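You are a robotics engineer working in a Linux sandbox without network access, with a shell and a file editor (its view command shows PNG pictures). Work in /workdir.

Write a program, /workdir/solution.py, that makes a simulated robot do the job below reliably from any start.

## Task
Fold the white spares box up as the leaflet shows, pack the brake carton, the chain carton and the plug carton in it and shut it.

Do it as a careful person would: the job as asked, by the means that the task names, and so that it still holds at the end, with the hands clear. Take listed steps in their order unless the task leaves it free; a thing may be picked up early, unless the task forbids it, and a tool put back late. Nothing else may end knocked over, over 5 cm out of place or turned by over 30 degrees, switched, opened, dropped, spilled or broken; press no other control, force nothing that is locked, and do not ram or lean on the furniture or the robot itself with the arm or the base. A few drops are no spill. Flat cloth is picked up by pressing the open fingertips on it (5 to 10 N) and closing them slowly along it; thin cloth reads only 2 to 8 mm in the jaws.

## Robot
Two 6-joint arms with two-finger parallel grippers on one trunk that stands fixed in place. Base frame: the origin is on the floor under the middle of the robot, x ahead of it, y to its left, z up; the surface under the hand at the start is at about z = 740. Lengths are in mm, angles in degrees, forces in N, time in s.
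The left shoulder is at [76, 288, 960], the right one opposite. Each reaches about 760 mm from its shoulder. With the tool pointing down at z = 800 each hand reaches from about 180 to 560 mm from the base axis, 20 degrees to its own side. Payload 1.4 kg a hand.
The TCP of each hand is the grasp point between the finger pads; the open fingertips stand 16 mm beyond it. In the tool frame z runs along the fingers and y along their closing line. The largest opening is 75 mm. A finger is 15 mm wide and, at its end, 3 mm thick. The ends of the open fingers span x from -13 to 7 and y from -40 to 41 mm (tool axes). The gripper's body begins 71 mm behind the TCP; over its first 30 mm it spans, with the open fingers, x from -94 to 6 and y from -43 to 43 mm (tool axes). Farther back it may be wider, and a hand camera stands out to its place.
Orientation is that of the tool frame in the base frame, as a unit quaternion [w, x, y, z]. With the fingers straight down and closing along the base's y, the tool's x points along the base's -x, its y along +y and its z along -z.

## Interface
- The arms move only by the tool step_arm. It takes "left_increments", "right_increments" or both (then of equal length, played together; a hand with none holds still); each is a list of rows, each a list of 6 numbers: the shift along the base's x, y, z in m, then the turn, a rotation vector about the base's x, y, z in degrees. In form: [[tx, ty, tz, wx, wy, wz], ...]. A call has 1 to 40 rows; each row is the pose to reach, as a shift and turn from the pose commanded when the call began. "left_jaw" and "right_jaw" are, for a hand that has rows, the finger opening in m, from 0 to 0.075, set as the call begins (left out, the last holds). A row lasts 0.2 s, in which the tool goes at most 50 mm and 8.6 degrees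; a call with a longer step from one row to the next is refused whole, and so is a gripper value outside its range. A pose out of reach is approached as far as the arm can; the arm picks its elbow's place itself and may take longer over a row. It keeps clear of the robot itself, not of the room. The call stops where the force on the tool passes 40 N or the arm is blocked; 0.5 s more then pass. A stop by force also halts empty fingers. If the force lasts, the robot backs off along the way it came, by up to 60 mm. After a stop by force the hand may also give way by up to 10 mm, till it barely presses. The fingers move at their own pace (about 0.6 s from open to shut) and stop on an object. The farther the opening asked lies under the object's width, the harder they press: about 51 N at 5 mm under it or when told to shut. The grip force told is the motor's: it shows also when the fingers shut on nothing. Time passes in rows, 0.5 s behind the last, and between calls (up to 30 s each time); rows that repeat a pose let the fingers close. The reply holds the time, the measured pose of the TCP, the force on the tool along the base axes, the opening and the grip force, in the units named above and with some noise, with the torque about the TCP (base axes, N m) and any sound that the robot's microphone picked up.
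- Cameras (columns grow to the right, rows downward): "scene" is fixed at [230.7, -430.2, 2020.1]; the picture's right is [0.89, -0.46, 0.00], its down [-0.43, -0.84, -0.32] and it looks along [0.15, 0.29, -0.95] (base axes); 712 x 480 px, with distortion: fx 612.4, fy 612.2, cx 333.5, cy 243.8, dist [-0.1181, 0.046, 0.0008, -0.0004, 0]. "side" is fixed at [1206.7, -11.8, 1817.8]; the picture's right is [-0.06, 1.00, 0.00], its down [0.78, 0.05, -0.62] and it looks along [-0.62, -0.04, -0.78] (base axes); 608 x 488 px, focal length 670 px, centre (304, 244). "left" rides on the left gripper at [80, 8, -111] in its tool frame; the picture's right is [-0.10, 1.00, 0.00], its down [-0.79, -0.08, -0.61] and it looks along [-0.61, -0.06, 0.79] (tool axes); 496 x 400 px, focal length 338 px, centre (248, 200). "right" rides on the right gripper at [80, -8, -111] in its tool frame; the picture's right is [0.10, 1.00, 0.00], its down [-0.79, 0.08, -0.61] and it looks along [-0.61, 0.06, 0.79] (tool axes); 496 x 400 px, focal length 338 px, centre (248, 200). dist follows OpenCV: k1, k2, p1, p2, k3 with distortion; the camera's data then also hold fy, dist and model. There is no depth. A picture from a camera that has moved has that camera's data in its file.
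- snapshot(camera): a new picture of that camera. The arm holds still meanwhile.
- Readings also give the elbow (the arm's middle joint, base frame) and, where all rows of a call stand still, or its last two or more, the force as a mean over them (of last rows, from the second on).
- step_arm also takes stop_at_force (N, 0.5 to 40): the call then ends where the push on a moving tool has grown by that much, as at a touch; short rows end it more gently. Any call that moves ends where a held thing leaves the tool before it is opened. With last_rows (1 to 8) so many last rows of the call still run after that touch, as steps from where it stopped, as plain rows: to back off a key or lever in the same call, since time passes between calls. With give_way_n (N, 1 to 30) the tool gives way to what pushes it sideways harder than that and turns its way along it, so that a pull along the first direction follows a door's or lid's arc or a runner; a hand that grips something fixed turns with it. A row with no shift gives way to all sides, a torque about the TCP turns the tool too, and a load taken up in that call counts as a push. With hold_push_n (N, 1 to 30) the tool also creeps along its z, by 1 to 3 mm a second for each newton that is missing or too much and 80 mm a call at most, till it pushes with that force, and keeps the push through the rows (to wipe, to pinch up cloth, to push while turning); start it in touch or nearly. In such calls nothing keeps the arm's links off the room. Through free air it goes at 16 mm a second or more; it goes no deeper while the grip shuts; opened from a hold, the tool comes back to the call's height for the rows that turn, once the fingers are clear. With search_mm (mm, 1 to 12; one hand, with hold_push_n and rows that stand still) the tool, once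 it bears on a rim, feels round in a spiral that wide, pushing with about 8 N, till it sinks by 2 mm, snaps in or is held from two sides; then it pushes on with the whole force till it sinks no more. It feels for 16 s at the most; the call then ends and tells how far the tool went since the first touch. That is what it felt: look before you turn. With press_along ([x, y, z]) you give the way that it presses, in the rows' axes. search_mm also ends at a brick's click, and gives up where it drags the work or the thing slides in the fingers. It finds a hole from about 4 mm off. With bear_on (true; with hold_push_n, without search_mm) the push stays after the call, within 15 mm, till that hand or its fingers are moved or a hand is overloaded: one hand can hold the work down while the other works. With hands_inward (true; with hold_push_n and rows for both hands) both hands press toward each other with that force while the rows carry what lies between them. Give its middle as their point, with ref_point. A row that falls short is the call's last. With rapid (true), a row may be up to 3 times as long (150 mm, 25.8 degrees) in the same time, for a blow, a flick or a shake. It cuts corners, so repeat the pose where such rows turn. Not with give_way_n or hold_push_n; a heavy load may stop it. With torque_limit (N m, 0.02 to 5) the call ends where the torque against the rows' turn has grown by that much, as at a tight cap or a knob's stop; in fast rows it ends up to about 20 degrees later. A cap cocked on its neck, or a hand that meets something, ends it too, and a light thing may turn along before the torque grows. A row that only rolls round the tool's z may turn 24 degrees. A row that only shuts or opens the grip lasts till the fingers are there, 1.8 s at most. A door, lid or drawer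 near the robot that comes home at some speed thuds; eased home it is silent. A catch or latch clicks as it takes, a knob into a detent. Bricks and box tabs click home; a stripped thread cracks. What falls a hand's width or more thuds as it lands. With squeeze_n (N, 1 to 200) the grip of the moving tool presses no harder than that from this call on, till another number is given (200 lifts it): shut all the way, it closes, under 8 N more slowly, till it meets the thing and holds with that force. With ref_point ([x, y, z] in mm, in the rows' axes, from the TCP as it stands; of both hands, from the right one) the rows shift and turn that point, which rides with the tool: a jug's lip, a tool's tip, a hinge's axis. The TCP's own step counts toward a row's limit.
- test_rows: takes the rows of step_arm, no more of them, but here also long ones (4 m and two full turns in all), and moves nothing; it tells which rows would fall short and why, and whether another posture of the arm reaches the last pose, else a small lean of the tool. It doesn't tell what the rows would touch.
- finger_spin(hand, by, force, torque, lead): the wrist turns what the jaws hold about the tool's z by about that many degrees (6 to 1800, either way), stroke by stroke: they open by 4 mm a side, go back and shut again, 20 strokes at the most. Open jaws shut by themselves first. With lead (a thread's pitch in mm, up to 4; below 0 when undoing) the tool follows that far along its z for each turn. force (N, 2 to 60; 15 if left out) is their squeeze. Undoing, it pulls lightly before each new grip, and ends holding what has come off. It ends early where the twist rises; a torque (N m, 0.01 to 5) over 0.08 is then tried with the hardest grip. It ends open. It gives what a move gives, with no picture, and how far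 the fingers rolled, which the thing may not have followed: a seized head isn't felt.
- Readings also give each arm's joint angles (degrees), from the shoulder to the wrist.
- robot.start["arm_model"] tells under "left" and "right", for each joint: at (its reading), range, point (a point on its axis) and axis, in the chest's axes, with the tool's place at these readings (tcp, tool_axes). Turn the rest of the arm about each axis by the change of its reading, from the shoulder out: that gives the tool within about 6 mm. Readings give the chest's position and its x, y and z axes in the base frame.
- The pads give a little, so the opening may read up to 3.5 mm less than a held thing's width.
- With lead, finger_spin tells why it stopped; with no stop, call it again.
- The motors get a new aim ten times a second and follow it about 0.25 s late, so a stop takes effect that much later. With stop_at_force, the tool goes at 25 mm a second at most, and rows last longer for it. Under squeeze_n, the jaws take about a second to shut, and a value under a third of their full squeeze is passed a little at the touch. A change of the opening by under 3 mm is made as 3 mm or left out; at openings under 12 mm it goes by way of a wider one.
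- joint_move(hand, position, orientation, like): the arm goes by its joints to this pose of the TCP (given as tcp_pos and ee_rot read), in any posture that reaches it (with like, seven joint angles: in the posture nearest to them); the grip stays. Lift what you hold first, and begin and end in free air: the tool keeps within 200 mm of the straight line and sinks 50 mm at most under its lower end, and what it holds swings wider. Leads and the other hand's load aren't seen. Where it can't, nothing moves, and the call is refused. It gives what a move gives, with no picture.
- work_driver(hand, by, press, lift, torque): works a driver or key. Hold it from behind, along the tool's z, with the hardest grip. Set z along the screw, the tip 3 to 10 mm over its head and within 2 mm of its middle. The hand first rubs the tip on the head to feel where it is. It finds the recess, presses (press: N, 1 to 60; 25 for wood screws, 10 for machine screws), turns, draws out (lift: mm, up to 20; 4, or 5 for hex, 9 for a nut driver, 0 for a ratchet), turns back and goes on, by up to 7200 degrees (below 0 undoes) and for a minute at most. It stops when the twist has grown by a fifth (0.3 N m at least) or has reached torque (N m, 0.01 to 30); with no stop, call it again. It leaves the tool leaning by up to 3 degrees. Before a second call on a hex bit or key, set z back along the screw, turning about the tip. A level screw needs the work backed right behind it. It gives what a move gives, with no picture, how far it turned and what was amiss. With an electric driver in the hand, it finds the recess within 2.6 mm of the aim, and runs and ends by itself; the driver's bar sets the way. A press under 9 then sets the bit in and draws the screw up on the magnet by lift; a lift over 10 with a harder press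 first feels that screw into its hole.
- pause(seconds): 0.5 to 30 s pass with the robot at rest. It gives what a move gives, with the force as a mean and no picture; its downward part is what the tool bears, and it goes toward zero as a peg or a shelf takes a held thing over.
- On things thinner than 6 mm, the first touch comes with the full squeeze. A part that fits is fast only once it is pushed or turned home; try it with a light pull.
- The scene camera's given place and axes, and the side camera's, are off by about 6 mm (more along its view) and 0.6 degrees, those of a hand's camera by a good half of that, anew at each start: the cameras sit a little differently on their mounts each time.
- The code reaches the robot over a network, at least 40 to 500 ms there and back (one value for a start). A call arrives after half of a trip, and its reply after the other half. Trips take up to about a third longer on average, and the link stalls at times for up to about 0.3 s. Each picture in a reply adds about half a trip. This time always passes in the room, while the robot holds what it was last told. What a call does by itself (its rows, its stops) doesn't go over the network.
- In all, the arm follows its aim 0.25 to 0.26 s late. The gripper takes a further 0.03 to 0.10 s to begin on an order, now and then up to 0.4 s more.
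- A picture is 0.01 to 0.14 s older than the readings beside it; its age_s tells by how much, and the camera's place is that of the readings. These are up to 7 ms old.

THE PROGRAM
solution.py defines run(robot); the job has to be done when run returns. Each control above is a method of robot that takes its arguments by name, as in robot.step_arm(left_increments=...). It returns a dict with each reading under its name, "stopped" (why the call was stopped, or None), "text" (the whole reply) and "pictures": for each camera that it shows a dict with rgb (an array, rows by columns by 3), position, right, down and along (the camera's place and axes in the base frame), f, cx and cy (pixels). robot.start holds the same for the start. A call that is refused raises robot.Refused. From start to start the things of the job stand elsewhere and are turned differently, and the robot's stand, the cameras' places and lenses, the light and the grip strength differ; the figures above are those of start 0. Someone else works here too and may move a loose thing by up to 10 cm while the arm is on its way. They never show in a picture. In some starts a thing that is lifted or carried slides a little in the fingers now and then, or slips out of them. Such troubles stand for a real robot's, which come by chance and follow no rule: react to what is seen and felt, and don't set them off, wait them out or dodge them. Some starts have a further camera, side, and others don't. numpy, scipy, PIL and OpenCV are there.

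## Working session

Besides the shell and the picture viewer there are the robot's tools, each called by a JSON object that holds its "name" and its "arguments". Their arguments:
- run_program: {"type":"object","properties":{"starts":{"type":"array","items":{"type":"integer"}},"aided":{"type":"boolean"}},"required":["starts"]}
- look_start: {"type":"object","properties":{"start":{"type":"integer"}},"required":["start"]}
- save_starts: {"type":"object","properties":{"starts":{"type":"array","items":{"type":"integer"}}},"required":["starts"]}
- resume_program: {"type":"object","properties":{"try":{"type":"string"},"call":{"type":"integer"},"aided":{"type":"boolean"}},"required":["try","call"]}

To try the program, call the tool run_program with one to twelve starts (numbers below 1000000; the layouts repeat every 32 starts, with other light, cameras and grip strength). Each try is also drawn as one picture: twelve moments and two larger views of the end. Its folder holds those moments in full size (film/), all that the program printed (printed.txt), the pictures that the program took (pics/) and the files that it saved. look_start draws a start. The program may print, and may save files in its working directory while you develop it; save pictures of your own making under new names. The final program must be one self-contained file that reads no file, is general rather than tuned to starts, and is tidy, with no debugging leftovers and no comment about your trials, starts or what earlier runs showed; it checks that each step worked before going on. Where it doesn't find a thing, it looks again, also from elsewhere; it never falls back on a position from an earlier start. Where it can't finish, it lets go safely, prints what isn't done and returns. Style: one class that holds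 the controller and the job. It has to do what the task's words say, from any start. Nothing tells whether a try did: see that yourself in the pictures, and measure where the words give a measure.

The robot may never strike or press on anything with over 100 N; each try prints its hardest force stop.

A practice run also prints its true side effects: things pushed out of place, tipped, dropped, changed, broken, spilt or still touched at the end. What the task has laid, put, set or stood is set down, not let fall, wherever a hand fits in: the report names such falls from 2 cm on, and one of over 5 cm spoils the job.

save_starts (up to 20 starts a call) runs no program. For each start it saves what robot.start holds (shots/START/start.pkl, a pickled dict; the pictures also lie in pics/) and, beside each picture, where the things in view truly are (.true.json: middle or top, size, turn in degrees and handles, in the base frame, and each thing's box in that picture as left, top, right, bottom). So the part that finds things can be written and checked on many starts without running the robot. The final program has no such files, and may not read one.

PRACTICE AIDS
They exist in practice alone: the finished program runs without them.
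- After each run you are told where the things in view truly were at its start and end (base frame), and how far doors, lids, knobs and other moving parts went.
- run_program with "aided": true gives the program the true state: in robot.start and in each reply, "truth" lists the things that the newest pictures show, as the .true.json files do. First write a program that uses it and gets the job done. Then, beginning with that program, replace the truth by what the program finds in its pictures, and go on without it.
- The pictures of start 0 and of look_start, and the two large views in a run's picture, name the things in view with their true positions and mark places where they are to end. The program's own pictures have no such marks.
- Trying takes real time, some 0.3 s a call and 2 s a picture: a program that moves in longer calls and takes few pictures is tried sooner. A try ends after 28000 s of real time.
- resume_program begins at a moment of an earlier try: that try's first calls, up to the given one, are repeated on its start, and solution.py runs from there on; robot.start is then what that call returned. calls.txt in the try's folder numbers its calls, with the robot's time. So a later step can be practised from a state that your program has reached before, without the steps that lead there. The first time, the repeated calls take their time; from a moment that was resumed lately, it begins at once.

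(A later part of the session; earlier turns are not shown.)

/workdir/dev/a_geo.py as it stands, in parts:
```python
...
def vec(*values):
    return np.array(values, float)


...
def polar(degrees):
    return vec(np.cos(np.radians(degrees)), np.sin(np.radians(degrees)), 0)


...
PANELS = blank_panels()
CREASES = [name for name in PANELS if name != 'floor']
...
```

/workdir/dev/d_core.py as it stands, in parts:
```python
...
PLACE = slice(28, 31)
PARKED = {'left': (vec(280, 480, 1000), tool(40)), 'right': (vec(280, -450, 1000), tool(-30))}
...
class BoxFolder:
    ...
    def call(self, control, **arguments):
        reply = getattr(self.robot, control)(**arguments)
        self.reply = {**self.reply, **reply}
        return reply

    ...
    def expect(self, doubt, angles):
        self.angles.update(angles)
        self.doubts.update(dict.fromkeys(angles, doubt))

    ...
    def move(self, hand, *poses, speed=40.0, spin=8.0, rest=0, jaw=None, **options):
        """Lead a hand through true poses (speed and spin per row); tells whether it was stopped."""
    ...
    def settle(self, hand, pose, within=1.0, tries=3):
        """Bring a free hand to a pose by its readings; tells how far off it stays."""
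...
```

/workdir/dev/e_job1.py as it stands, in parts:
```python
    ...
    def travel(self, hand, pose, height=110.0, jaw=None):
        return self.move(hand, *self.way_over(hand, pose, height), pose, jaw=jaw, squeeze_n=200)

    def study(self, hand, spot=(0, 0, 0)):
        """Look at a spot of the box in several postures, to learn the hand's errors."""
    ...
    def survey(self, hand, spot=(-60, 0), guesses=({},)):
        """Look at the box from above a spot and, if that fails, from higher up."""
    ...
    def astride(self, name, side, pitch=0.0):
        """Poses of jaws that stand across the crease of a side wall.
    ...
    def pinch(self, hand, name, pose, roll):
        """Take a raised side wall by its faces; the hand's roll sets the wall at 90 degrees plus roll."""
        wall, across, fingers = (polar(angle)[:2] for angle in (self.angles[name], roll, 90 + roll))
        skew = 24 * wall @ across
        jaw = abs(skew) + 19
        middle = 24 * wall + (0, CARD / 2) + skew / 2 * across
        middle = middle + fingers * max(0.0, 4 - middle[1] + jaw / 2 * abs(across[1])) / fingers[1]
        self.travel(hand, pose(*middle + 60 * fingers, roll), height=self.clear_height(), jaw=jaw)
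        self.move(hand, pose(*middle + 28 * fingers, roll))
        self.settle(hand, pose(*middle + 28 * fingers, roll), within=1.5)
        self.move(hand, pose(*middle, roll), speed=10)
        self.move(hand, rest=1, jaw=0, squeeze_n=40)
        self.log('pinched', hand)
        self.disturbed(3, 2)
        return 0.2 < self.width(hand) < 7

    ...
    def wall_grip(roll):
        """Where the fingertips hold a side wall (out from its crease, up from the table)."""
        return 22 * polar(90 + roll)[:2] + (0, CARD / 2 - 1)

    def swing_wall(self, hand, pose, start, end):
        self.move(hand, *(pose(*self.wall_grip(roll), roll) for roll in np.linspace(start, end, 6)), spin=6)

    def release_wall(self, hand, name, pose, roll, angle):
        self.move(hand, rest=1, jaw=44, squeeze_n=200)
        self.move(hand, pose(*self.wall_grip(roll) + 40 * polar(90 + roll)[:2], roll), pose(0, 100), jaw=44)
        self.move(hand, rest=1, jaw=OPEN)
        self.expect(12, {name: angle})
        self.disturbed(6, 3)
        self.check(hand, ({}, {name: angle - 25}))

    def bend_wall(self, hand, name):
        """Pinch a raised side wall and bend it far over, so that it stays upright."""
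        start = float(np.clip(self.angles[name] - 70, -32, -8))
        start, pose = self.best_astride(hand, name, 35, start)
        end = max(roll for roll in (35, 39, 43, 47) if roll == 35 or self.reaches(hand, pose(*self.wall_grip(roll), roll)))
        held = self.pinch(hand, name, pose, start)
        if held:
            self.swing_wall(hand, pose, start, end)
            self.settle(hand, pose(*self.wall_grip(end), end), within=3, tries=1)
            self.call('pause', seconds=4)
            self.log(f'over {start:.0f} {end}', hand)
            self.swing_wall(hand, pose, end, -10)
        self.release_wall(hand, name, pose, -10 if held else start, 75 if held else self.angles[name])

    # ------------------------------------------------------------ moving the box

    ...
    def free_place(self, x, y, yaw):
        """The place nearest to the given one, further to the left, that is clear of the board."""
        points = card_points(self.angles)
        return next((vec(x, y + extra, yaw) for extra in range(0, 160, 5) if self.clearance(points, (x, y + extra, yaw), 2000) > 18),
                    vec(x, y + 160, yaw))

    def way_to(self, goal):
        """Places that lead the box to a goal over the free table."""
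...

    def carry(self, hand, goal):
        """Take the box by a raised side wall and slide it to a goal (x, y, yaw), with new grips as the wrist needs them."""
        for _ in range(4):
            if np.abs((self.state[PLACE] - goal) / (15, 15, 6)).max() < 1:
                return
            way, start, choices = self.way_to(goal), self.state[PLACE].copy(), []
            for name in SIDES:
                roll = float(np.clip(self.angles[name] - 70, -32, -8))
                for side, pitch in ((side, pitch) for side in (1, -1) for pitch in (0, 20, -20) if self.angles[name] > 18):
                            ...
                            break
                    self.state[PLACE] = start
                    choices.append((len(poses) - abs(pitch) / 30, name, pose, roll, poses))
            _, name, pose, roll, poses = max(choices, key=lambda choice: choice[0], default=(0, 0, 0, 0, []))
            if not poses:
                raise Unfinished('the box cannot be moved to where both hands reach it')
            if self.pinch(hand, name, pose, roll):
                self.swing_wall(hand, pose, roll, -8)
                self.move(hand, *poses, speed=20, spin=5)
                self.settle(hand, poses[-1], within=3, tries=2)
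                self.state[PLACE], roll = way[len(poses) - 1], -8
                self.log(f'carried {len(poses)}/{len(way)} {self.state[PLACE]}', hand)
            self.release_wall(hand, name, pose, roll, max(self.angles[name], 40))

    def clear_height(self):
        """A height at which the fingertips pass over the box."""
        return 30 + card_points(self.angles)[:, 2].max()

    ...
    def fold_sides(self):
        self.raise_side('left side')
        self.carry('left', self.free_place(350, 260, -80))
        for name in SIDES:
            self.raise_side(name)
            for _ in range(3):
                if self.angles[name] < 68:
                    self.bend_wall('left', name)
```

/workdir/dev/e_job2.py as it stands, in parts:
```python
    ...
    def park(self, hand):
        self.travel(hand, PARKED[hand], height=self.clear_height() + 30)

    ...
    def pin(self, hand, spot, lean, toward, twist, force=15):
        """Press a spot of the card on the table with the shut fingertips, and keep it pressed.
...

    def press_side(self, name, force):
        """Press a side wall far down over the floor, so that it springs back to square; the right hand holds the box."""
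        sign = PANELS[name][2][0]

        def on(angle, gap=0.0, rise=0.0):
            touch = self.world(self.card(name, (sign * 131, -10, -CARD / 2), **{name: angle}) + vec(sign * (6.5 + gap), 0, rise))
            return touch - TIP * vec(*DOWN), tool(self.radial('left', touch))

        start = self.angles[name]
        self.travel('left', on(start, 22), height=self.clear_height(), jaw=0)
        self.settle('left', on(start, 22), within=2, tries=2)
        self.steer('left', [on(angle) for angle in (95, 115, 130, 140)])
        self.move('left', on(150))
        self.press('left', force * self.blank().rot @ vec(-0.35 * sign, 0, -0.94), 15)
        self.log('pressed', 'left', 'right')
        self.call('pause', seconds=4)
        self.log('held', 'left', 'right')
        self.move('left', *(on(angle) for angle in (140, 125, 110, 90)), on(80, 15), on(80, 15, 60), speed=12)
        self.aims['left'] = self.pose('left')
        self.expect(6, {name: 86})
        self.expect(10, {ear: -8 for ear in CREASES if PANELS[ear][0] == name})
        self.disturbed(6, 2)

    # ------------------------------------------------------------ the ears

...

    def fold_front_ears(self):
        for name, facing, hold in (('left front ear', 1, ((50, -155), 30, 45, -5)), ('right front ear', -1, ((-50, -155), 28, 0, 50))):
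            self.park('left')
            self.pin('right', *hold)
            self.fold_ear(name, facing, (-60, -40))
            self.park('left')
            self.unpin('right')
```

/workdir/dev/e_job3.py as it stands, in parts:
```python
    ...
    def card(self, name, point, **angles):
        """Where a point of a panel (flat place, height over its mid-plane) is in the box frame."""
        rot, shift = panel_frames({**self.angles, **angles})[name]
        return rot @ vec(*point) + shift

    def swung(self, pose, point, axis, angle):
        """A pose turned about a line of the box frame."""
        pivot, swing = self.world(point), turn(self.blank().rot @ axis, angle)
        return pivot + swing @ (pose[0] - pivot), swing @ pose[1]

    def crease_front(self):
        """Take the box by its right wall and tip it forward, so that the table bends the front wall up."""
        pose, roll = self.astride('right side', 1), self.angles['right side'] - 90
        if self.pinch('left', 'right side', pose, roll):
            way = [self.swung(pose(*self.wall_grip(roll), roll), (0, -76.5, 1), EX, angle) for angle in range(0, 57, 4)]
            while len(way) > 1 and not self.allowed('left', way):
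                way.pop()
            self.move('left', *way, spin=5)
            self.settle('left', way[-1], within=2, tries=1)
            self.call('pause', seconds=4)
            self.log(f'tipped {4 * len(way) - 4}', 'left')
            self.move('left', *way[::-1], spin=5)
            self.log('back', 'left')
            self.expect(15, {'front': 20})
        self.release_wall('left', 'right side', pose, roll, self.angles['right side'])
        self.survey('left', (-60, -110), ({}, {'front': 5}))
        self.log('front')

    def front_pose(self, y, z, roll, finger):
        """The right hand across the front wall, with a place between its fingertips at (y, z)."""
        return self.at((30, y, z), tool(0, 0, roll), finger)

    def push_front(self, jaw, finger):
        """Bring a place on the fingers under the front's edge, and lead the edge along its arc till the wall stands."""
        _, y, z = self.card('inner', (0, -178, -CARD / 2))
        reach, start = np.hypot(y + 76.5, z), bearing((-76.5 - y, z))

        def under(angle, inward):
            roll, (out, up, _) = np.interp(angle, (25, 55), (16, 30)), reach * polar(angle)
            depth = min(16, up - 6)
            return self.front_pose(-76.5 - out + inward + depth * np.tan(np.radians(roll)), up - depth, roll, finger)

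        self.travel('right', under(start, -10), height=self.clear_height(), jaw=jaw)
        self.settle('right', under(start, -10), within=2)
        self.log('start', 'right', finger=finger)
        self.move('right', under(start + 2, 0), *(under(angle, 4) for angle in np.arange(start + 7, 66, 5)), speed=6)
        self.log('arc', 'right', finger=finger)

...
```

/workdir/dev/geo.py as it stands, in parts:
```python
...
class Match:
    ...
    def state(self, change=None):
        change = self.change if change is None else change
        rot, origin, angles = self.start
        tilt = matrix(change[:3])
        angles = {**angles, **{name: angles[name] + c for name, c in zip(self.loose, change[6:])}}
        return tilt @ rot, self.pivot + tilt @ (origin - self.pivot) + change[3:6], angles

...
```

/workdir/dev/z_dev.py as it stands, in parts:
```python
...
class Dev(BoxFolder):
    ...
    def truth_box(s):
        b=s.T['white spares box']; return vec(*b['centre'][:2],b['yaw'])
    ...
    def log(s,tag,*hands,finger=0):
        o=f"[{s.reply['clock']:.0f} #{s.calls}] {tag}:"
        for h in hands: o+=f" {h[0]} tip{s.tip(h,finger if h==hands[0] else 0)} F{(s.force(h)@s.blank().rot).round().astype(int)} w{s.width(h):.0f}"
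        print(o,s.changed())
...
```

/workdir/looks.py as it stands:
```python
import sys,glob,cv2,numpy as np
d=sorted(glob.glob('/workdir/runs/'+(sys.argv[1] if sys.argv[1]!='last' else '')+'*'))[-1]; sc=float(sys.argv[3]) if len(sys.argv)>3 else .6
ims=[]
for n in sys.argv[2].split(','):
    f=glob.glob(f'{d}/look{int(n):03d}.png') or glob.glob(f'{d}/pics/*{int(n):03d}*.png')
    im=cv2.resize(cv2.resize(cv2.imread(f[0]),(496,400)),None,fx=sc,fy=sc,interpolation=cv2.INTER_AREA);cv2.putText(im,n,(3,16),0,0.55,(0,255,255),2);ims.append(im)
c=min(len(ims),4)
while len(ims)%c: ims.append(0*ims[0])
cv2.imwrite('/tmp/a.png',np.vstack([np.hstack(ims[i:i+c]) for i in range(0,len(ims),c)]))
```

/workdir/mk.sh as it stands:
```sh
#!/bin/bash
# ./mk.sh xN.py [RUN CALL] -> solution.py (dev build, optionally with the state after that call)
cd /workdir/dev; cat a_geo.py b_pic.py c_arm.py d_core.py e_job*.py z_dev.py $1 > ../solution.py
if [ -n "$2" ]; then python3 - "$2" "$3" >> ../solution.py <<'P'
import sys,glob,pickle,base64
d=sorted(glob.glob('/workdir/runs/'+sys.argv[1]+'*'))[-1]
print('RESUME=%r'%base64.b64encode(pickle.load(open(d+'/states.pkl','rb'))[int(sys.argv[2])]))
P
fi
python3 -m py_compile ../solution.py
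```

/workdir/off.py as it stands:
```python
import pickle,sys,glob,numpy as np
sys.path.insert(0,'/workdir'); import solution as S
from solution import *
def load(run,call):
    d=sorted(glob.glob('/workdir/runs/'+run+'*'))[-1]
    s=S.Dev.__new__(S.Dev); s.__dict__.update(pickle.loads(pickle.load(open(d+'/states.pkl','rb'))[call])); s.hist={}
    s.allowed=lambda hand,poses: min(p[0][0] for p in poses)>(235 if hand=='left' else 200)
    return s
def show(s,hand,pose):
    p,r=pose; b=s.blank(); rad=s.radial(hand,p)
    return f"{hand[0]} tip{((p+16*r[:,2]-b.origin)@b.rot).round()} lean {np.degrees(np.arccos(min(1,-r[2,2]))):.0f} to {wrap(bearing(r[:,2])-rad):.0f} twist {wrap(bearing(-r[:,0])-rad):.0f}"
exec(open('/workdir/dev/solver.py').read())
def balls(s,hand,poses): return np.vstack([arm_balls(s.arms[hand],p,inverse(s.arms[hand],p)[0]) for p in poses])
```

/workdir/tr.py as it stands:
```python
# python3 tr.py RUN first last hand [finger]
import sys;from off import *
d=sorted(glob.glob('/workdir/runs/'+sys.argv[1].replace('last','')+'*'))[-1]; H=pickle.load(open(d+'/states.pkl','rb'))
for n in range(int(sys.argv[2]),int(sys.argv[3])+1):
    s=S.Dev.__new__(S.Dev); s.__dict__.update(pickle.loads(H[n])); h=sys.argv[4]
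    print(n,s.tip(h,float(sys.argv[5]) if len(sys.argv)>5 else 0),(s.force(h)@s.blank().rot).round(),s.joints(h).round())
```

```bash
cd /workdir; python3 - <<'E'
p='dev/e_job1.py'; t=open(p).read()
a=t.index('    def bend_wall('); b=t.index('    # ------------------------------------------------------------ moving the box')
t=t[:a]+'''    def bend_wall(self, name):
        """Pinch a raised side wall and bend it far over, so that it springs back to square."""
        start, pose = float(np.clip(self.angles[name] - 70, -32, 0)), self.astride(name, -PANELS[name][2][0])
        held = self.pinch('left', name, pose, start)
        if held:
            self.swing_wall('left', pose, start, 62)
            self.call('pause', seconds=2)
            self.settle('left', pose(*self.wall_grip(62), 62), within=2, tries=1)
            self.call('pause', seconds=4)
            self.log(f'over {start:.0f}', 'left')
            self.swing_wall('left', pose, 62, 0)
            self.expect(10, {ear: -12 for ear in CREASES if PANELS[ear][0] == name})
        self.release_wall('left', name, pose, 0 if held else start, 87 if held else self.angles[name])

'''+t[b:]
t=t.replace("self.move(hand, rest=1, jaw=0, squeeze_n=40)","self.move(hand, rest=1, jaw=0, squeeze_n=200)")
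t=t.replace('''                if self.angles[name] < 68:
                    self.bend_wall('left', name)''','''                if self.angles[name] < 83:
                    self.bend_wall(name)''')
t=t.replace('''    def carry(self, hand, goal):''','''    def slide(self, hand, pose, roll, way):
        """Slide the box along places, held by a side wall."""
        poses = [pose(*self.wall_grip(roll), roll) for self.state[PLACE] in way]
        self.move(hand, *poses, speed=20, spin=5)
        self.settle(hand, poses[-1], within=3, tries=2)
        self.log(f'carried {self.state[PLACE]}', hand)

    def carry(self, hand, goal):''')
t=t.replace('''                self.move(hand, *poses, speed=20, spin=5)
                self.settle(hand, poses[-1], within=3, tries=2)
                self.state[PLACE], roll = way[len(poses) - 1], -8
                self.log(f'carried {len(poses)}/{len(way)} {self.state[PLACE]}', hand)
''','''                roll = -8
                self.slide(hand, pose, roll, way[:len(poses)])
''')
t=t.replace("self.free_place(350, 260, -80)","self.free_place(350, 255, -78)")
open(p,'w').write(t)
p='dev/e_job2.py'; t=open(p).read()
a=t.index('    def press_side('); b=t.index('    # ------------------------------------------------------------ the ears')
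t=t[:a]+t[b:]
t=t.replace('''    def fold_front_ears(self):
''','''    def fold_front_ears(self):
        self.carry('left', self.free_place(400, 258, -25))
        self.park('left')
        self.study('right', (60, -90, 0))
''')
open(p,'w').write(t)
p='dev/e_job3.py'; t=open(p).read()
t=t.replace('''            way = [self.swung(''','''            self.slide('left', pose, roll, self.way_to(vec(405, 255, -38)))
            way = [self.swung(''')
t=t.replace('''            self.expect(15, {'front': 20})
''','''            self.expect(15, {'front': 20})
            self.slide('left', pose, roll, self.way_to(self.free_place(380, 200, -40)))
''')
a=t.index('    def push_front(')
t=t[:a]+'''    def crease_inner(self):
        """Pinch the inner wall and bend it up while the front wall stays low."""
        def grip(front, bend, roll=None, back=0.0):
            roll = 90 - front - bend if roll is None else roll
            _, y, z = self.card('inner', (0, -148, 0), front=front, top=0.1 * bend, inner=0.9 * bend)
            return self.front_pose(*(y, z) + back * polar(90 + roll)[:2], roll, 0)

        front = self.angles['front']
        self.travel('right', grip(front, 0, 40, 45), height=self.clear_height(), jaw=46)
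        self.settle('right', grip(front, 0, 40, 45), within=2)
        self.move('right', grip(front, 0, 40), speed=10)
        self.move('right', rest=1, jaw=0)
        self.log('pinched', 'right')
        way = [grip(*angles) for angles in np.linspace((front, 50 - front), (8, 90), 9)]
        self.move('right', *way, spin=5)
        self.settle('right', way[-1], within=2, tries=1)
        self.call('pause', seconds=4)
        self.log('held', 'right')
        self.move('right', *way[:4:-1], spin=5)
        self.move('right', rest=1, jaw=40)
        place, rot = self.aims['right']
        self.move('right', (place - 70 * rot[:, 2], rot))
        self.aims['right'] = self.pose('right')
        self.expect(8, {'front': 18, 'inner': 44})
        self.survey('right', (40, -170), ({}, {'inner': 0}))
        self.log('inner')

'''
open(p,'w').write(t)
E
cat > dev/x1.py <<'E'
def job(s):
    L='left'
    s.move('right',PARKED['right'])
    s.state[PLACE]=s.truth_box(); s.verbose=False
    b=s.T['spares board']; s.board=SimpleNamespace(centre=vec(*b['centre']),yaw=b['yaw'])
    s.study(L)
    s.fold_sides(); s.log('sides')
    s.fold_front_ears()
    s.crease_front()
    s.pin('left',(-30,40),20,-125,0)
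    s.survey('right',(40,-170))
    s.crease_inner()
E
./mk.sh x1.py
```

```text
(no output)
```

{"name": "run_program", "arguments": {"starts": [4], "aided": true}}

```text
start 4: the program ran to its end; ended at 378 s after 226 calls; force stops 1, the hardest at 46 N; side effects: spares box is still touched; picture: runs/051_start4/film.png
truly, at the start (base frame, mm): white spares box middle [410.0, 186.0, 741.0], turned -98.0 degrees; brake carton middle [234.0, -101.0, 762.0], turned -72.0 degrees; white spares box inside top [412.0, 186.0, 743.0], turned -98.0 degrees; chain carton middle [316.0, -80.0, 761.0], turned -82.0 degrees; plug carton middle [399.0, -60.0, 763.0], turned -73.0 degrees; spares board middle [311.0, -82.0, 746.0], turned -76.0 degrees; white spares box front wall middle [310.0, 201.0, 741.0], turned to -0.0 degrees (shut 90.0, open 0.0); white spares box right front ear middle [291.0, 82.0, 741.0], turned to -0.0 degrees (shut 90.0, open 0.0); white spares box wall top middle [283.0, 205.0, 741.0], turned to -0.0 degrees (shut 90.0, open 0.0); white spares box inner wall middle [257.0, 208.0, 741.0], turned to -0.0 degrees (shut 90.0, open 0.0); white spares box right side middle [393.0, 67.0, 741.0], turned to 0.0 degrees (shut 90.0, open 0.0); white spares box left front ear middle [326.0, 320.0, 741.0], turned to -0.0 degrees (shut 90.0, open 0.0); white spares box left side middle [427.0, 305.0, 741.0], turned to 0.0 degrees (shut 90.0, open 0.0); white spares box back wall middle [510.0, 171.0, 741.0], turned to -0.0 degrees (shut 90.0, open 0.0); white spares box right back ear middle [492.0, 52.0, 741.0], turned to 0.0 degrees (shut 90.0, open 0.0); white spares box left back ear middle [527.0, 291.0, 741.0], turned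 to 0.0 degrees (shut 90.0, open 0.0)
truly, at the end (base frame, mm): white spares box middle [374.0, 211.0, 741.0], turned -39.0 degrees; brake carton middle [234.0, -101.0, 762.0], turned -72.0 degrees; white spares box inside top [375.0, 212.0, 743.0], turned -39.0 degrees; chain carton middle [316.0, -81.0, 761.0], turned -82.0 degrees; plug carton middle [399.0, -60.0, 763.0], turned -73.0 degrees; white spares box back wall middle [437.0, 290.0, 741.0], turned to 0.0 degrees (shut 90.0, open 0.0); white spares box left side middle [296.0, 274.0, 765.0], turned to 81.2 degrees (shut 90.0, open 0.0); white spares box left back ear middle [351.0, 356.0, 764.0], turned to -20.0 degrees (shut 90.0, open 0.0); white spares box left front ear middle [270.0, 196.0, 770.0], turned to 82.6 degrees (shut 90.0, open 0.0); white spares box right side middle [452.0, 149.0, 766.0], turned to 84.3 degrees (shut 90.0, open 0.0); white spares box inner wall middle [285.0, 100.0, 775.0], turned to 37.5 degrees (shut 90.0, open 0.0); white spares box right back ear middle [519.0, 222.0, 765.0], turned to -16.6 degrees (shut 90.0, open 0.0); white spares box front wall middle [312.0, 133.0, 747.0], turned to 13.8 degrees (shut 90.0, open 0.0); white spares box lid middle [497.0, 365.0, 742.0], turned to -0.0 degrees (shut 90.0, open 0.0); white spares box wall top middle [295.0, 112.0, 754.0], turned to 5.7 degrees (shut 90.0, open 0.0); white spares box right front ear middle [378.0, 99.0, 768.0], turned to 65.8 degrees (shut 90.0, open 0.0)
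truly, parts that move: white spares box front wall turns from 90 (shut) to 0 (open) degrees: -0 at the start, -0.1 to 41.8 on the way, 13.8 at the end; white spares box right front ear turns from 90 (shut) to 0 (open) degrees: -0 at the start, -37.6 to 115.9 on the way, 65.8 at the end; white spares box wall top turns from 90 (shut) to 0 (open) degrees: -0 at the start, -0.3 to 16.8 on the way, 5.7 at the end; white spares box inner wall turns from 90 (shut) to 0 (open) degrees: -0 at the start, -0 to 67 on the way, 37.5 at the end; white spares box right side turns from 90 (shut) to 0 (open) degrees: 0 at the start, 0 to 150.5 on the way, 84.3 at the end; white spares box left front ear turns from 90 (shut) to 0 (open) degrees: -0 at the start, -41.5 to 144.6 on the way, 82.6 at the end; white spares box left side turns from 90 (shut) to 0 (open) degrees: 0 at the start, -0.2 to 151.5 on the way, 81.2 at the end; white spares box back wall turns from 90 (shut) to 0 (open) degrees: -0 at the start, -1.4 to 0.2 on the way, 0 at the end
 0)
   #109 left hand SHORT: row 7 (row 7: joint 4 at its end (1 is at the shoulder); short by 9.0 mm and 5.0 degrees)
   #110 left hand SHORT: row 1 (row 1: joint 4 at its end (1 is at the shoulder); short by 9.0 mm and 2.0 degrees)
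   #112 left hand SHORT: row 1 (row 1: joint 4 at its end (1 is at the shoulder); short by 3.0 mm and 1.0 degrees)
[168 #115] pinched: l tip[110.5  -4.1  19.6] F[2 1 4] w2 rs=55 box(342, 248, -78, 0)
[180 #118] over -32: l tip[76.3 -0.7 11.1] F[ 1 -1  5] w2 rfe=-38 rs=150 rbe=-38 box(342, 249, -77, 0)
[187 #123] sides: rfe=-18 rs=88 rbe=-18 box(342, 248, -77, 0)
[194 #128] pinched: l tip[-96.2   0.   27.4] F[-1  1  3] w2 ls=82 box(345, 243, -77, 0)
[201 #132] carried [400. 258. -25.]: l tip[-94.5   0.5  23.7] F[ 1  2 23] w2 ls=79 box(413, 246, -26, 0)
   #150 stopped in row 3 (right hand): touch
[227 #151] pinned: r tip[  46.1 -162.     2.9] F[ 3  3 13] w0 lfe=-19 ls=76 box(406, 248, -27, 0)
   #154 left hand SHORT: row 14 (row 14: the arm would meet the robot's body; short by 29.0 mm and 0.0 degrees)
[246 #159] ear over: l tip[-80.2 -50.7  33.5] F[1 0 2] w0 r tip[  41.1 -164.3    2. ] F[ 3 -1 17] w0 lfe=145 ls=82
[252 #162] ear done: lfe=84 ls=80
   #170 stopped in row 4 (right hand): touch
[272 #171] pinned: r tip[ -48.9 -155.7   10.9] F[-1 -1 14] w0  box(405, 244, -27, 0)
[289 #177] ear over: l tip[ 71.3 -51.2  29.9] F[-4 -1  2] w0 r tip[ -51.1 -150.4   10.4] F[-1 -1 14] w0 rfe=116 rs=76 box(393, 261, -20, 0)
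[294 #180] ear done: rfe=66 rs=80
[314 #190] pinched: l tip[96.8 -0.  26.4] F[-5 -1  1] w2 rs=84 box(391, 246, -20, 0)
[318 #193] carried [405. 255. -38.]: l tip[101.6   3.2  25. ] F[-1  0 14] w2 rs=86 box(401, 238, -36, 0)
[327 #197] tipped 56: l tip[ 93.4 -50.5  79. ] F[-5  0  9] w2 fw=39 rfe=77 wt=1 rs=82 bw=-1 box(372, 220, -39, 39)
[330 #198] back: l tip[94.4  7.5 23. ] F[ 0 -6 20] w2 fw=16 rfe=66 rs=84 ls=81 bw=0 rbe=-17 box(393, 242, -34, 0)
[333 #201] carried [380. 215. -40.]: l tip[96.3  7.1 23.5] F[-4  4 16] w2  box(375, 209, -38, 0)
[340 #207] front: 
   #211 stopped in row 6 (left hand): touch
[349 #212] pinned: l tip[-29.8  39.    3.2] F[-2 -1 14] w0 
   #217 stopped in row 5 (right hand): the force on the tool passed its limit at 46 N (the readings are from after the stop); th
[361 #218] pinched: r tip[  28.8 -146.1   35.4] F[ 1 -2  2] w2 fw=7 wt=17 iw=25 lfe=83 box(374, 209, -39, 0)
[371 #221] held: r tip[  28.9 -131.5   28.3] F[-1 -8  3] w2 fw=15 iw=67 box(374, 211, -39, 0)
[378 #226] inner: wt=6 iw=38
```

```bash
cd /workdir; head -22 runs/051*/printed.txt | cut -c1-200; python3 tr.py 051 169 178 right; python3 tr.py 051 173 178 left; python3 tr.py 034 246 256 right
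```

```text
   #13 stopped in row 2 (left hand): touch
[24 #16] squeeze: l tip[-127.3   -1.3    0.4] F[-3  3 21] w27  box(410, 186, -98, 0)
[30 #18] roll 36: l tip[-119.6   -2.1    4.3] F[ 8  2 22] w10 
   #26 stopped in row 4 (left hand): touch
[47 #29] squeeze: l tip[-120.7   -3.    -1.1] F[ 0  3 22] w47  box(409, 183, -98, 0)
[52 #31] roll 36: l tip[-114.5   -2.1   16.3] F[ 3  0 22] w44 ls=44
   #41 stopped in row 6 (left hand): touch
[66 #44] squeeze: l tip[-119.9   -1.1   -1.1] F[-1  1 24] w44 ls=19 box(408, 182, -98, 0)
[72 #46] roll 36: l tip[-114.4   -0.7   15.8] F[ 5 -1 22] w42 ls=65 box(407, 183, -99, 0)
[82 #55] pinched: l tip[-111.6   -1.2   21.7] F[ 1 -5  8] w2 ls=54 box(408, 180, -97, 0)
[88 #59] carried [350. 255. -78.]: l tip[-90.6  -1.9  24.5] F[ 6  6 20] w2 ls=78 box(354, 233, -78, 0)
[98 #70] pinched: l tip[-109.9    1.4   21.3] F[-1  2  6] w2 ls=58 box(355, 232, -77, 0)
[111 #74] over -28: l tip[-78.3  -0.8  14.3] F[2 1 7] w2 lfe=-42 ls=152 lbe=-42 box(349, 237, -78, 0)
   #85 stopped in row 3 (left hand): touch
[133 #88] squeeze: l tip[120.   -1.9  -1.3] F[ 1  2 23] w47 lfe=-20 ls=89 lbe=-20 box(346, 243, -78, 0)
[138 #90] roll 36: l tip[115.2   0.2  15.3] F[-8  0 24] w44 rs=44 box(346, 242, -78, 0)
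   #100 stopped in row 4 (left hand): touch
[152 #103] squeeze: l tip[116.5  -1.2  -1.1] F[ 3  2 22] w44 rs=19 box(345, 247, -79, 0)
[157 #105] roll 36: l tip[113.    0.2  14.7] F[-7  0 23] w42 rs=66 box(343, 245, -78, 0)
   #109 left hand SHORT: row 7 (row 7: joint 4 at its end (1 is at the shoulder); short by 9.0 mm and 5.0 degrees)
   #110 left hand SHORT: row 1 (row 1: joint 4 at its end (1 is at the shoulder); short by 9.0 mm and 2.0 degrees)
   #112 left hand SHORT: row 1 (row 1: joint 4 at its end (1 is at the shoulder); short by 3.0 mm and 1.0 degrees)
169 [ -50.4 -155.4   16.6] [ 1. -0.  3.] [ 66.  43. 101.   5.  89. -45.]
170 [ -49.7 -154.3   12.3] [-0. -3.  2.] [ 66.  43. 101.   4.  89. -45.]
171 [ -48.9 -155.7   10.9] [-1. -1. 14.] [ 66.  42. 107.  -4.  90. -46.]
172 [ -49.  -156.1   10.8] [-1. -2. 17.] [ 66.  42. 108.  -6.  90. -46.]
173 [ -50.1 -154.    10.8] [-1. -2. 17.] [ 66.  42. 108.  -6.  90. -46.]
174 [ -50.2 -154.2   10.7] [-2. -3. 16.] [ 66.  42. 108.  -7.  90. -46.]
175 [ -51.2 -150.3   10.4] [-2. -1. 15.] [ 66.  42. 110. -11.  90. -46.]
176 [ -51.2 -150.3   10.4] [-2.  0. 14.] [ 66.  42. 110. -11.  90. -46.]
177 [ -51.1 -150.4   10.4] [-1. -1. 14.] [ 66.  42. 110. -11.  90. -46.]
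178 [ -51.1 -150.4   10.4] [-1. -1. 13.] [ 66.  42. 110. -11.  90. -46.]
173 [-60.  -38.  136.6] [-4. -1.  1.] [ 10.  18. 104.  62.  89.   5.]
174 [127.8 -95.2  66.1] [1. 1. 1.] [19. 56. 59. 70. 89. 79.]
175 [ 64.6 -53.1  26.5] [-3. -1.  0.] [ 22.  48.  83.  54.  88. -52.]
176 [ 71.2 -51.3  29.8] [-5. -1.  2.] [ 22.  48.  82.  54.  88. -53.]
177 [ 71.3 -51.2  29.9] [-4. -1.  2.] [ 22.  48.  82.  54.  88. -53.]
178 [ 73.6 -93.4 104.9] [ 8. -0. -1.] [22. 48. 65. 72. 90. 19.]
246 [ -49.7 -155.7    4.9] [-0. -2.  2.] [ 66.  43. 102.   4.  90. -44.]
247 [ -50.5 -157.4    2.2] [-2. -1. 14.] [ 67.  42. 107.  -4.  91. -44.]
248 [ -50.7 -157.8    1.7] [-2. -3. 16.] [ 67.  42. 108.  -6.  91. -44.]
249 [ -50.9 -160.6    1.7] [-2. -3. 16.] [ 67.  42. 108.  -6.  91. -44.]
250 [ -50.6 -160.9    1.1] [-2. -4. 18.] [ 67.  42. 109.  -7.  92. -44.]
251 [ -50.6 -160.9    1.1] [-3. -3. 18.] [ 67.  42. 109.  -7.  92. -44.]
252 [ -50.6 -160.9    1.1] [-2. -4. 18.] [ 67.  42. 109.  -7.  92. -44.]
253 [ -50.5 -160.7    0.9] [-1. -3. 18.] [ 67.  42. 110.  -8.  92. -44.]
254 [ -50.5 -160.7    0.9] [-2. -4. 18.] [ 67.  42. 110.  -8.  92. -44.]
255 [ -50.5 -160.7    0.9] [-3. -4. 18.] [ 67.  42. 110.  -8.  92. -44.]
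256 [ -50.6 -160.7    1. ] [-2. -2. 17.] [ 67.  41. 110.  -8.  92. -44.]
```

View /workdir/runs/051_start4/film.png

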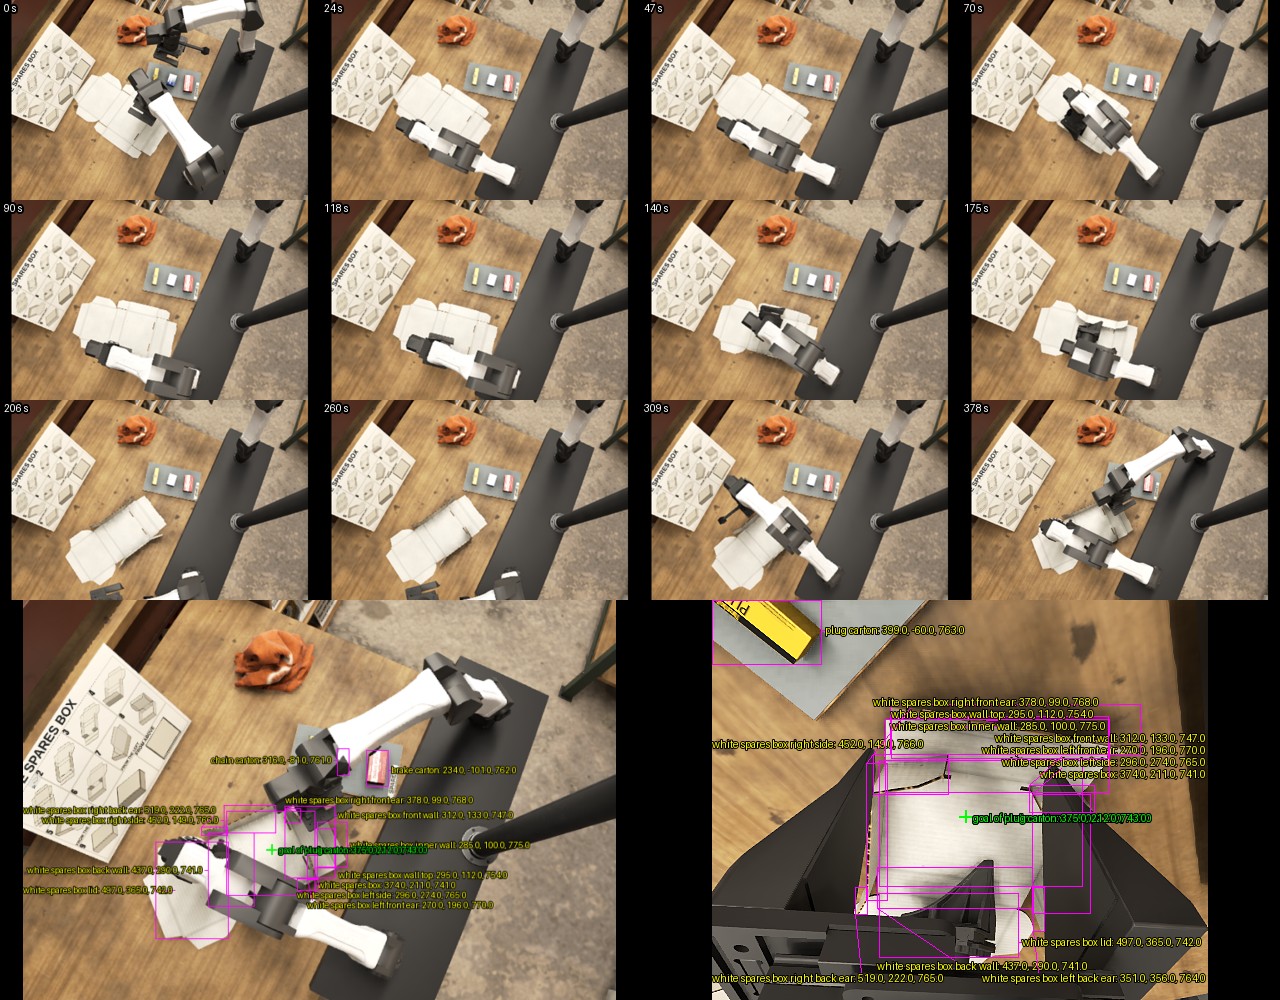

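```bash
cd /workdir; ls runs/051*/look*.png | tr '\n' ' ' | sed 's#runs/051_start4/##g'; python3 - <<'E'
from off import *
print()
for run,calls in (('051',(138,140,142,144,146,148,170,216)),('034',(246,)),('038',(315,))):
  for c in calls:
    s=load(run,c); print(run,c,s.state[14:28].round(1),s.state[PLACE].round(1))
print(np.sqrt(np.diag(s.covariance))[14:28].round(1))
E
```

```text
look003.png look005.png look007.png look009.png look011.png look021.png look023.png look034.png look036.png look049.png look063.png look079.png look081.png look093.png look095.png look108.png look123.png look136.png look139.png look141.png look143.png look145.png look153.png look162.png look173.png look180.png look205.png look207.png look214.png look226.png 
051 138 [0. 0. 0. 0. 0. 0. 0. 0. 0. 0. 0. 0. 0. 0.] [403.7 255.6 -27. ]
051 140 [ 0.1  0.   0.   1.5  1.5 -2.8  0.1  0.1  0.1  0.   0.  -1.7  1.1  0.8] [405.1 254.6 -27. ]
051 142 [ 0.5  0.   0.  -0.4  2.4 -1.3  0.4 -0.1 -0.6 -0.3 -0.1 -0.6  0.1 16.1] [403.9 253.9 -28.1]
051 144 [ 0.5  0.   0.1 -0.6  2.7 -1.5  0.3  0.1 -0.8 -0.2 -0.4 -1.5  0.1 16.5] [404.8 254.  -28. ]
051 146 [ 0.5  0.1 -0.1  1.4  2.8 -1.6  0.3 -0.2 -0.3 -0.3 -0.3 -0.2  0.5 14.2] [404.  253.6 -27.9]
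051 148 [ 0.5  0.1 -0.1  1.4  2.8 -1.6  0.3 -0.2 -0.3 -0.3 -0.3 -0.2  0.5 14.2] [404.  253.6 -27.9]
051 170 [ 0.5  0.1 -0.1  1.4  2.8 -1.6  0.3 -0.2 -0.3 -0.3 -0.3  0.1  0.9 14.2] [406.8 253.6 -27.4]
051 216 [ 0.6  0.1 -0.1  1.5  2.7 -1.6  0.3 -0.3 -0.1 -0.4 -0.4  0.7  0.9 13.2] [373.4 213.9 -39.4]
034 246 [ 0.3  0.1 -0.1  3.5  2.  -2.4  0.1 -0.1  0.4  0.6  0.5 -1.   0.4  1.9] [407.8 258.7 -26.1]
038 315 [ 0.3  0.1 -0.   3.7  2.  -2.3  0.  -0.1  0.3  0.6  0.5 -1.1  0.4  0.9] [383.2 198.7 -39. ]
[0.4 0.5 0.5 0.6 0.2 0.3 0.  0.1 0.3 0.3 0.9 5.6 5.4 1.4]
```

```bash
cd /workdir; cat dev/b_pic.py
```

```text
# ---------------------------------------------------------------- pictures

def view_of(picture):
    axes = np.array([picture['right'], picture['down'], picture['along']], float).T
    rgb = np.asarray(picture['rgb'], np.float32)
    dist = picture.get('dist')
    return SimpleNamespace(rgb=rgb, eye=vec(*picture['position']), axes=Rotation.from_matrix(axes).as_matrix(),
                           focal=vec(picture['f'], picture.get('fy', picture['f'])), centre=vec(picture['cx'], picture['cy']),
                           dist=np.zeros(5) if dist is None else vec(*dist), blind=np.zeros(rgb.shape[:2], np.uint8))


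def project(view, points):
    local = (points - view.eye) @ view.axes
    depth = np.maximum(local[..., 2], 1.0)
    x, y = local[..., 0] / depth, local[..., 1] / depth
    k1, k2, p1, p2, k3 = view.dist
    r2 = np.minimum(x * x + y * y, 1.5)
    gain = 1 + r2 * (k1 + r2 * (k2 + r2 * k3))
    x, y = x * gain + 2 * p1 * x * y + p2 * (r2 + 2 * x * x), y * gain + p1 * (r2 + 2 * y * y) + 2 * p2 * x * y
    return np.stack([x, y], -1) * view.focal + view.centre


def sees(view, pixels, border=4):
    height, width = view.blind.shape
    u, v = np.round(pixels).astype(int).T
    inside = (u >= border) & (u < width - border) & (v >= border) & (v < height - border)
    return inside & (view.blind[np.clip(v, 0, height - 1), np.clip(u, 0, width - 1)] == 0)


def hide(view, points, margin):
    """Leave out the part of the picture that a convex body covers."""
    hull = cv2.convexHull(np.round(np.clip(project(view, points), -3000, 3000)).astype(np.int32))
    cv2.fillPoly(view.blind, [hull], 1)
    cv2.polylines(view.blind, [hull], True, 1, 2 * margin)


def balanced(view):
    """The picture scaled so that the white card is about 1 in each colour."""
    smooth = cv2.GaussianBlur(view.rgb, (0, 0), 1.5).reshape(-1, 3)
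    blue = smooth[:, 2]
    return view.rgb / np.median(smooth[blue >= 0.9 * np.percentile(blue, 98)], 0)


def sample(image, pixels):
    return ndimage.map_coordinates(image, pixels.T[::-1], order=1, mode='nearest')


def card_edges(view):
    """Pixels where white card borders on brown (the table or a cut edge), and the directions out of the card."""
    colour = cv2.GaussianBlur(balanced(view), (0, 0), 0.8)
    level = np.sqrt(colour[..., 2])
    gx, gy = (cv2.Sobel(level, cv2.CV_32F, *order, scale=1 / 8) for order in ((1, 0), (0, 1)))
    strength = np.hypot(gx, gy)
    v, u = np.nonzero((strength > 0.018) & (view.blind == 0))
    place, here = np.stack([u, v], 1).astype(float), strength[v, u]
    out = -np.stack([gx[v, u], gy[v, u]], 1) / here[:, None]
    before, after = sample(strength, place - out), sample(strength, place + out)
    brown = (colour[..., 0] - colour[..., 2]) / (colour[..., 0] + colour[..., 2] + 0.04)
    inner = sample(brown, place - 3.5 * out)
    outer = np.maximum(sample(brown, place + 1.5 * out), sample(brown, place + 3 * out))
    keep = (here >= before) & (here > after) & (inner < 0.16) & (outer > inner + 0.06)
    keep &= sample(colour[..., 2], place - 3 * out) > 0.3
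    shift = 0.5 * (before - after) / np.minimum(before - 2 * here + after, -1e-6)
    return (place + np.clip(shift, -0.5, 0.5)[:, None] * out)[keep], out[keep].astype(float)


def rims(blank, chosen, face):
    """Rim points on the upper (1) or lower (-1) face of the card, in the box frame, with their outward and face directions."""
    rots, shifts = (np.array(part)[RIM_PANEL[chosen]] for part in zip(*panel_frames(blank.angles).values()))
    normal = face[:, None] * rots[:, :, 2]
    points = np.einsum('nij,nj->ni', rots, RIM_POINT[chosen]) + shifts + CARD / 2 * normal
    return points, np.einsum('nij,nj->ni', rots, RIM_OUT[chosen]), normal


def blank_pixels(view, blank, points):
    return project(view, blank.origin + points @ blank.rot.T)


def visible_rims(view, blank):
    """The rim points where white should border on brown, their faces, their pixels and the way to the brown in the picture."""
    chosen, face = np.tile(np.arange(len(RIM_POINT)), 2), np.repeat([1, -1], len(RIM_POINT))
    points, out, normal = rims(blank, chosen, face)
    frames, eye = panel_frames(blank.angles), (view.eye - blank.origin) @ blank.rot
    pixels, rays = blank_pixels(view, blank, points), points - eye
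    distance = np.linalg.norm(rays, axis=1)
    faced = -(rays * normal).sum(1) > 0.15 * distance
    cut_shows = RIM_CUT[chosen] & (-(rays * out).sum(1) * CARD * view.focal[0] > 2.2 * distance ** 2)
    keep = np.flatnonzero(sees(view, pixels) & (faced | cut_shows))
    clear = card_depth(frames, eye, rays[keep]).min(0) > 1 - 2.5 / distance[keep]
    past = rays + np.where(faced[:, None], 4 * out - CARD * normal, 2 * normal)
    on_card = np.isfinite(card_depth(frames, eye, past[keep]).min(0)) & ~RIM_SLOT[chosen[keep]]
    keep = keep[clear & np.where(faced[keep], cut_shows[keep] | ~on_card, on_card)]
    brownward = np.where(faced[:, None], out, -normal)[keep]
    along = blank_pixels(view, blank, (points + np.cross(normal, out))[keep]) - pixels[keep]
    across = unit(np.stack([along[:, 1], -along[:, 0]], 1) + 1e-9)
    across *= np.sign((across * (blank_pixels(view, blank, points[keep] + brownward) - pixels[keep])).sum(1))[:, None]
    return chosen[keep], face[keep], pixels[keep], across


def fit_blank(view, blank, pivot, spread, loose, guesses=({},)):
    """Fit the blank's rims to the edges in a view; None where too little of it shows.

    spread is the doubt of its pose (three turns about the pivot, three shifts), loose that of single creases;
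    a guess names creases that start from another angle."""
    edges, normals = card_edges(view)
    spread = vec(*spread, *loose.values())

    def changed(change):
        tilt = matrix(change[:3])
        angles = {**blank.angles, **{name: blank.angles[name] + c for name, c in zip(loose, change[6:])}}
        return SimpleNamespace(rot=tilt @ blank.rot, origin=pivot + tilt @ (blank.origin - pivot) + change[3:6], angles=angles)

    def refine(guess, widest):
        change = guess
        for scale in [scale for scale in (40, 28, 20, 14, 10, 7, 5, 3.5, 2.5, 1.8, 1.3, 1.3) if scale <= widest]:
            chosen, face, pixels, across = visible_rims(view, changed(change))
            if len(chosen) < 12:
                return None
            weight = 2.0 * max(scale, 2.0)
            distance, index = cKDTree(np.hstack([edges, weight * normals])).query(np.hstack([pixels, weight * across]))
            miss = ((edges[index] - pixels) * across).sum(1)
            trust = np.clip(1 - (distance / (2.5 * scale)) ** 2, 0, None) ** 2 / (2 * scale) ** 2
            nudged = [changed(c) for c in change + 0.01 * np.eye(len(change))]
            slopes = np.stack([((blank_pixels(view, b, rims(b, chosen, face)[0]) - pixels) * across).sum(1) / 0.01
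                               for b in nudged], 1)
            covariance = np.linalg.inv(slopes.T @ (slopes * trust[:, None]) + np.diag(spread ** -2))
            change = change + covariance @ (slopes.T @ (trust * miss) - (change - guess) / spread ** 2)
        hit = distance < 2.5
        support = {name: int(hit[RIM_PANEL[chosen] == i].sum()) for i, name in enumerate(PANELS)}
        return SimpleNamespace(blank=changed(change), covariance=covariance, found=hit.sum(), share=hit.mean(), support=support,
                               score=hit.sum() - 0.4 * (~hit).sum())

    if len(edges) < 20:
        return None
    best = None
    for widest in (10, 20, 40):
        for guess in guesses:
            fit = refine(vec(*np.zeros(6), *(guess.get(name, blank.angles[name]) - blank.angles[name] for name in loose)), widest)
            if fit and (best is None or fit.score > best.score):
                best = fit
        if best and best.share > 0.8:
            break
    return best


def finger_body(width, sign):
    """Corners of one finger in tool axes."""
    half = width / 2
    corners = [(6, half, 16), (-6, half, 16), (6, half + 3, 16), (-6, half + 3, 16), (6, half + 12, -15),
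               (6, half, -70), (6, half + 30, -62), (-88, half, -62), (-88, half + 30, -62)]
    return np.array(corners) * vec(1, sign, 1)


PALM = np.array([(x, y, z) for x in (9, -94) for y in (-80, 80) for z in (-66, -85)], float)


def fingertip_pixel(view, expected):
    """The end of the dark finger that reaches up into the picture near the expected pixel, or None."""
    u, v = np.round(expected).astype(int)
    window = cv2.GaussianBlur(view.rgb[v - 35:v + 45, u - 45:u + 45].max(2), (0, 0), 0.7)
    finger, ground = np.percentile(window[-12:], 10), np.percentile(window[:20], 30)
    if ground < 1.6 * finger:
        return None
    _, labels = cv2.connectedComponents((window < finger + 0.35 * (ground - finger)).astype(np.uint8))
    counts = np.bincount(labels[-1], minlength=2)
    counts[0] = 0
    rows, columns = np.nonzero(labels == counts.argmax())
    end = rows <= rows.min() + 2
    if not counts.any() or rows.min() < 5 or np.ptp(columns[end]) > 12 or (rows <= rows.min() + 12).sum() > 260:
        return None
    return vec(u - 45 + columns[end].mean(), v - 35 + rows.min() - 0.5)


def mount_offset(view, position, rot, width):
    """How far the hand's camera sits from its given place (tool axes), judged by the open fingertips; None if unseen."""
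    tips = position + np.array([(6, sign * (width / 2 + 1.9), 16) for sign in (-1, 1)]) @ rot.T
    seen = [fingertip_pixel(view, pixel) for pixel in project(view, tips)]
    if any(pixel is None for pixel in seen):
        return None
    offset = np.zeros(3)
    for _ in range(4):
        now = project(view, tips - rot @ offset)
        slopes = np.stack([(project(view, tips - rot @ (offset + step)) - now).ravel() for step in np.eye(3)], 1)
        offset += np.linalg.lstsq(slopes, (seen - now).ravel(), rcond=None)[0]
    return offset if np.abs(seen - now).max() < 2 and np.linalg.norm(offset) < 20 else None


WRIST = np.array([(x, y, z) for x in (105, -94) for y in (-55, 55) for z in (-85, -260)], float)
```

```bash
cd /workdir; python3 looks.py 051 139,141,143,145 0.75; python3 - <<'E'
from off import *
import glob,os
for d in sorted(glob.glob('runs/0[23]*')):
    if os.path.exists(d+'/states.pkl') and d[5:8] in('026','027','028','029','030'):
        H=pickle.load(open(d+'/states.pkl','rb')); D=pickle.loads(H[max(H)]); print(d,D['state'][:14].round(1))
print(load('051',226).state[:14])
E
```

```text
runs/026_start21 [-0.  -0.4 -0.2  1.9  0.2  1.   0.  -0.   0.4 -0.1  0.1 -0.1 -0.5  1.1]
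runs/027_start21 [-0.  -0.2 -0.1  1.7  0.3  0.9  0.   0.   0.3  0.   0.   0.3 -0.4  0.5]
runs/028_start4 [ 0.  -0.2 -0.  -4.7  1.3 -4.7  0.   0.   0.2  0.3 -0.   0.2 -2.1 -0.4]
runs/029_start4 [ 0.1 -0.1 -0.  -4.8  1.2 -4.8 -0.   0.1  0.1  0.4 -0.1  0.2 -2.2 -0.4]
runs/030_start4 [ 0.2 -0.1 -0.  -4.8  1.1 -4.9 -0.   0.1  0.1  0.4 -0.1  1.6 -2.4 -0.2]
[ 0.6 -0.2 -0.1 -4.6  1.4 -4.6 -0.   0.   0.1  0.2 -0.2  0.1 -2.8  0. ]
```

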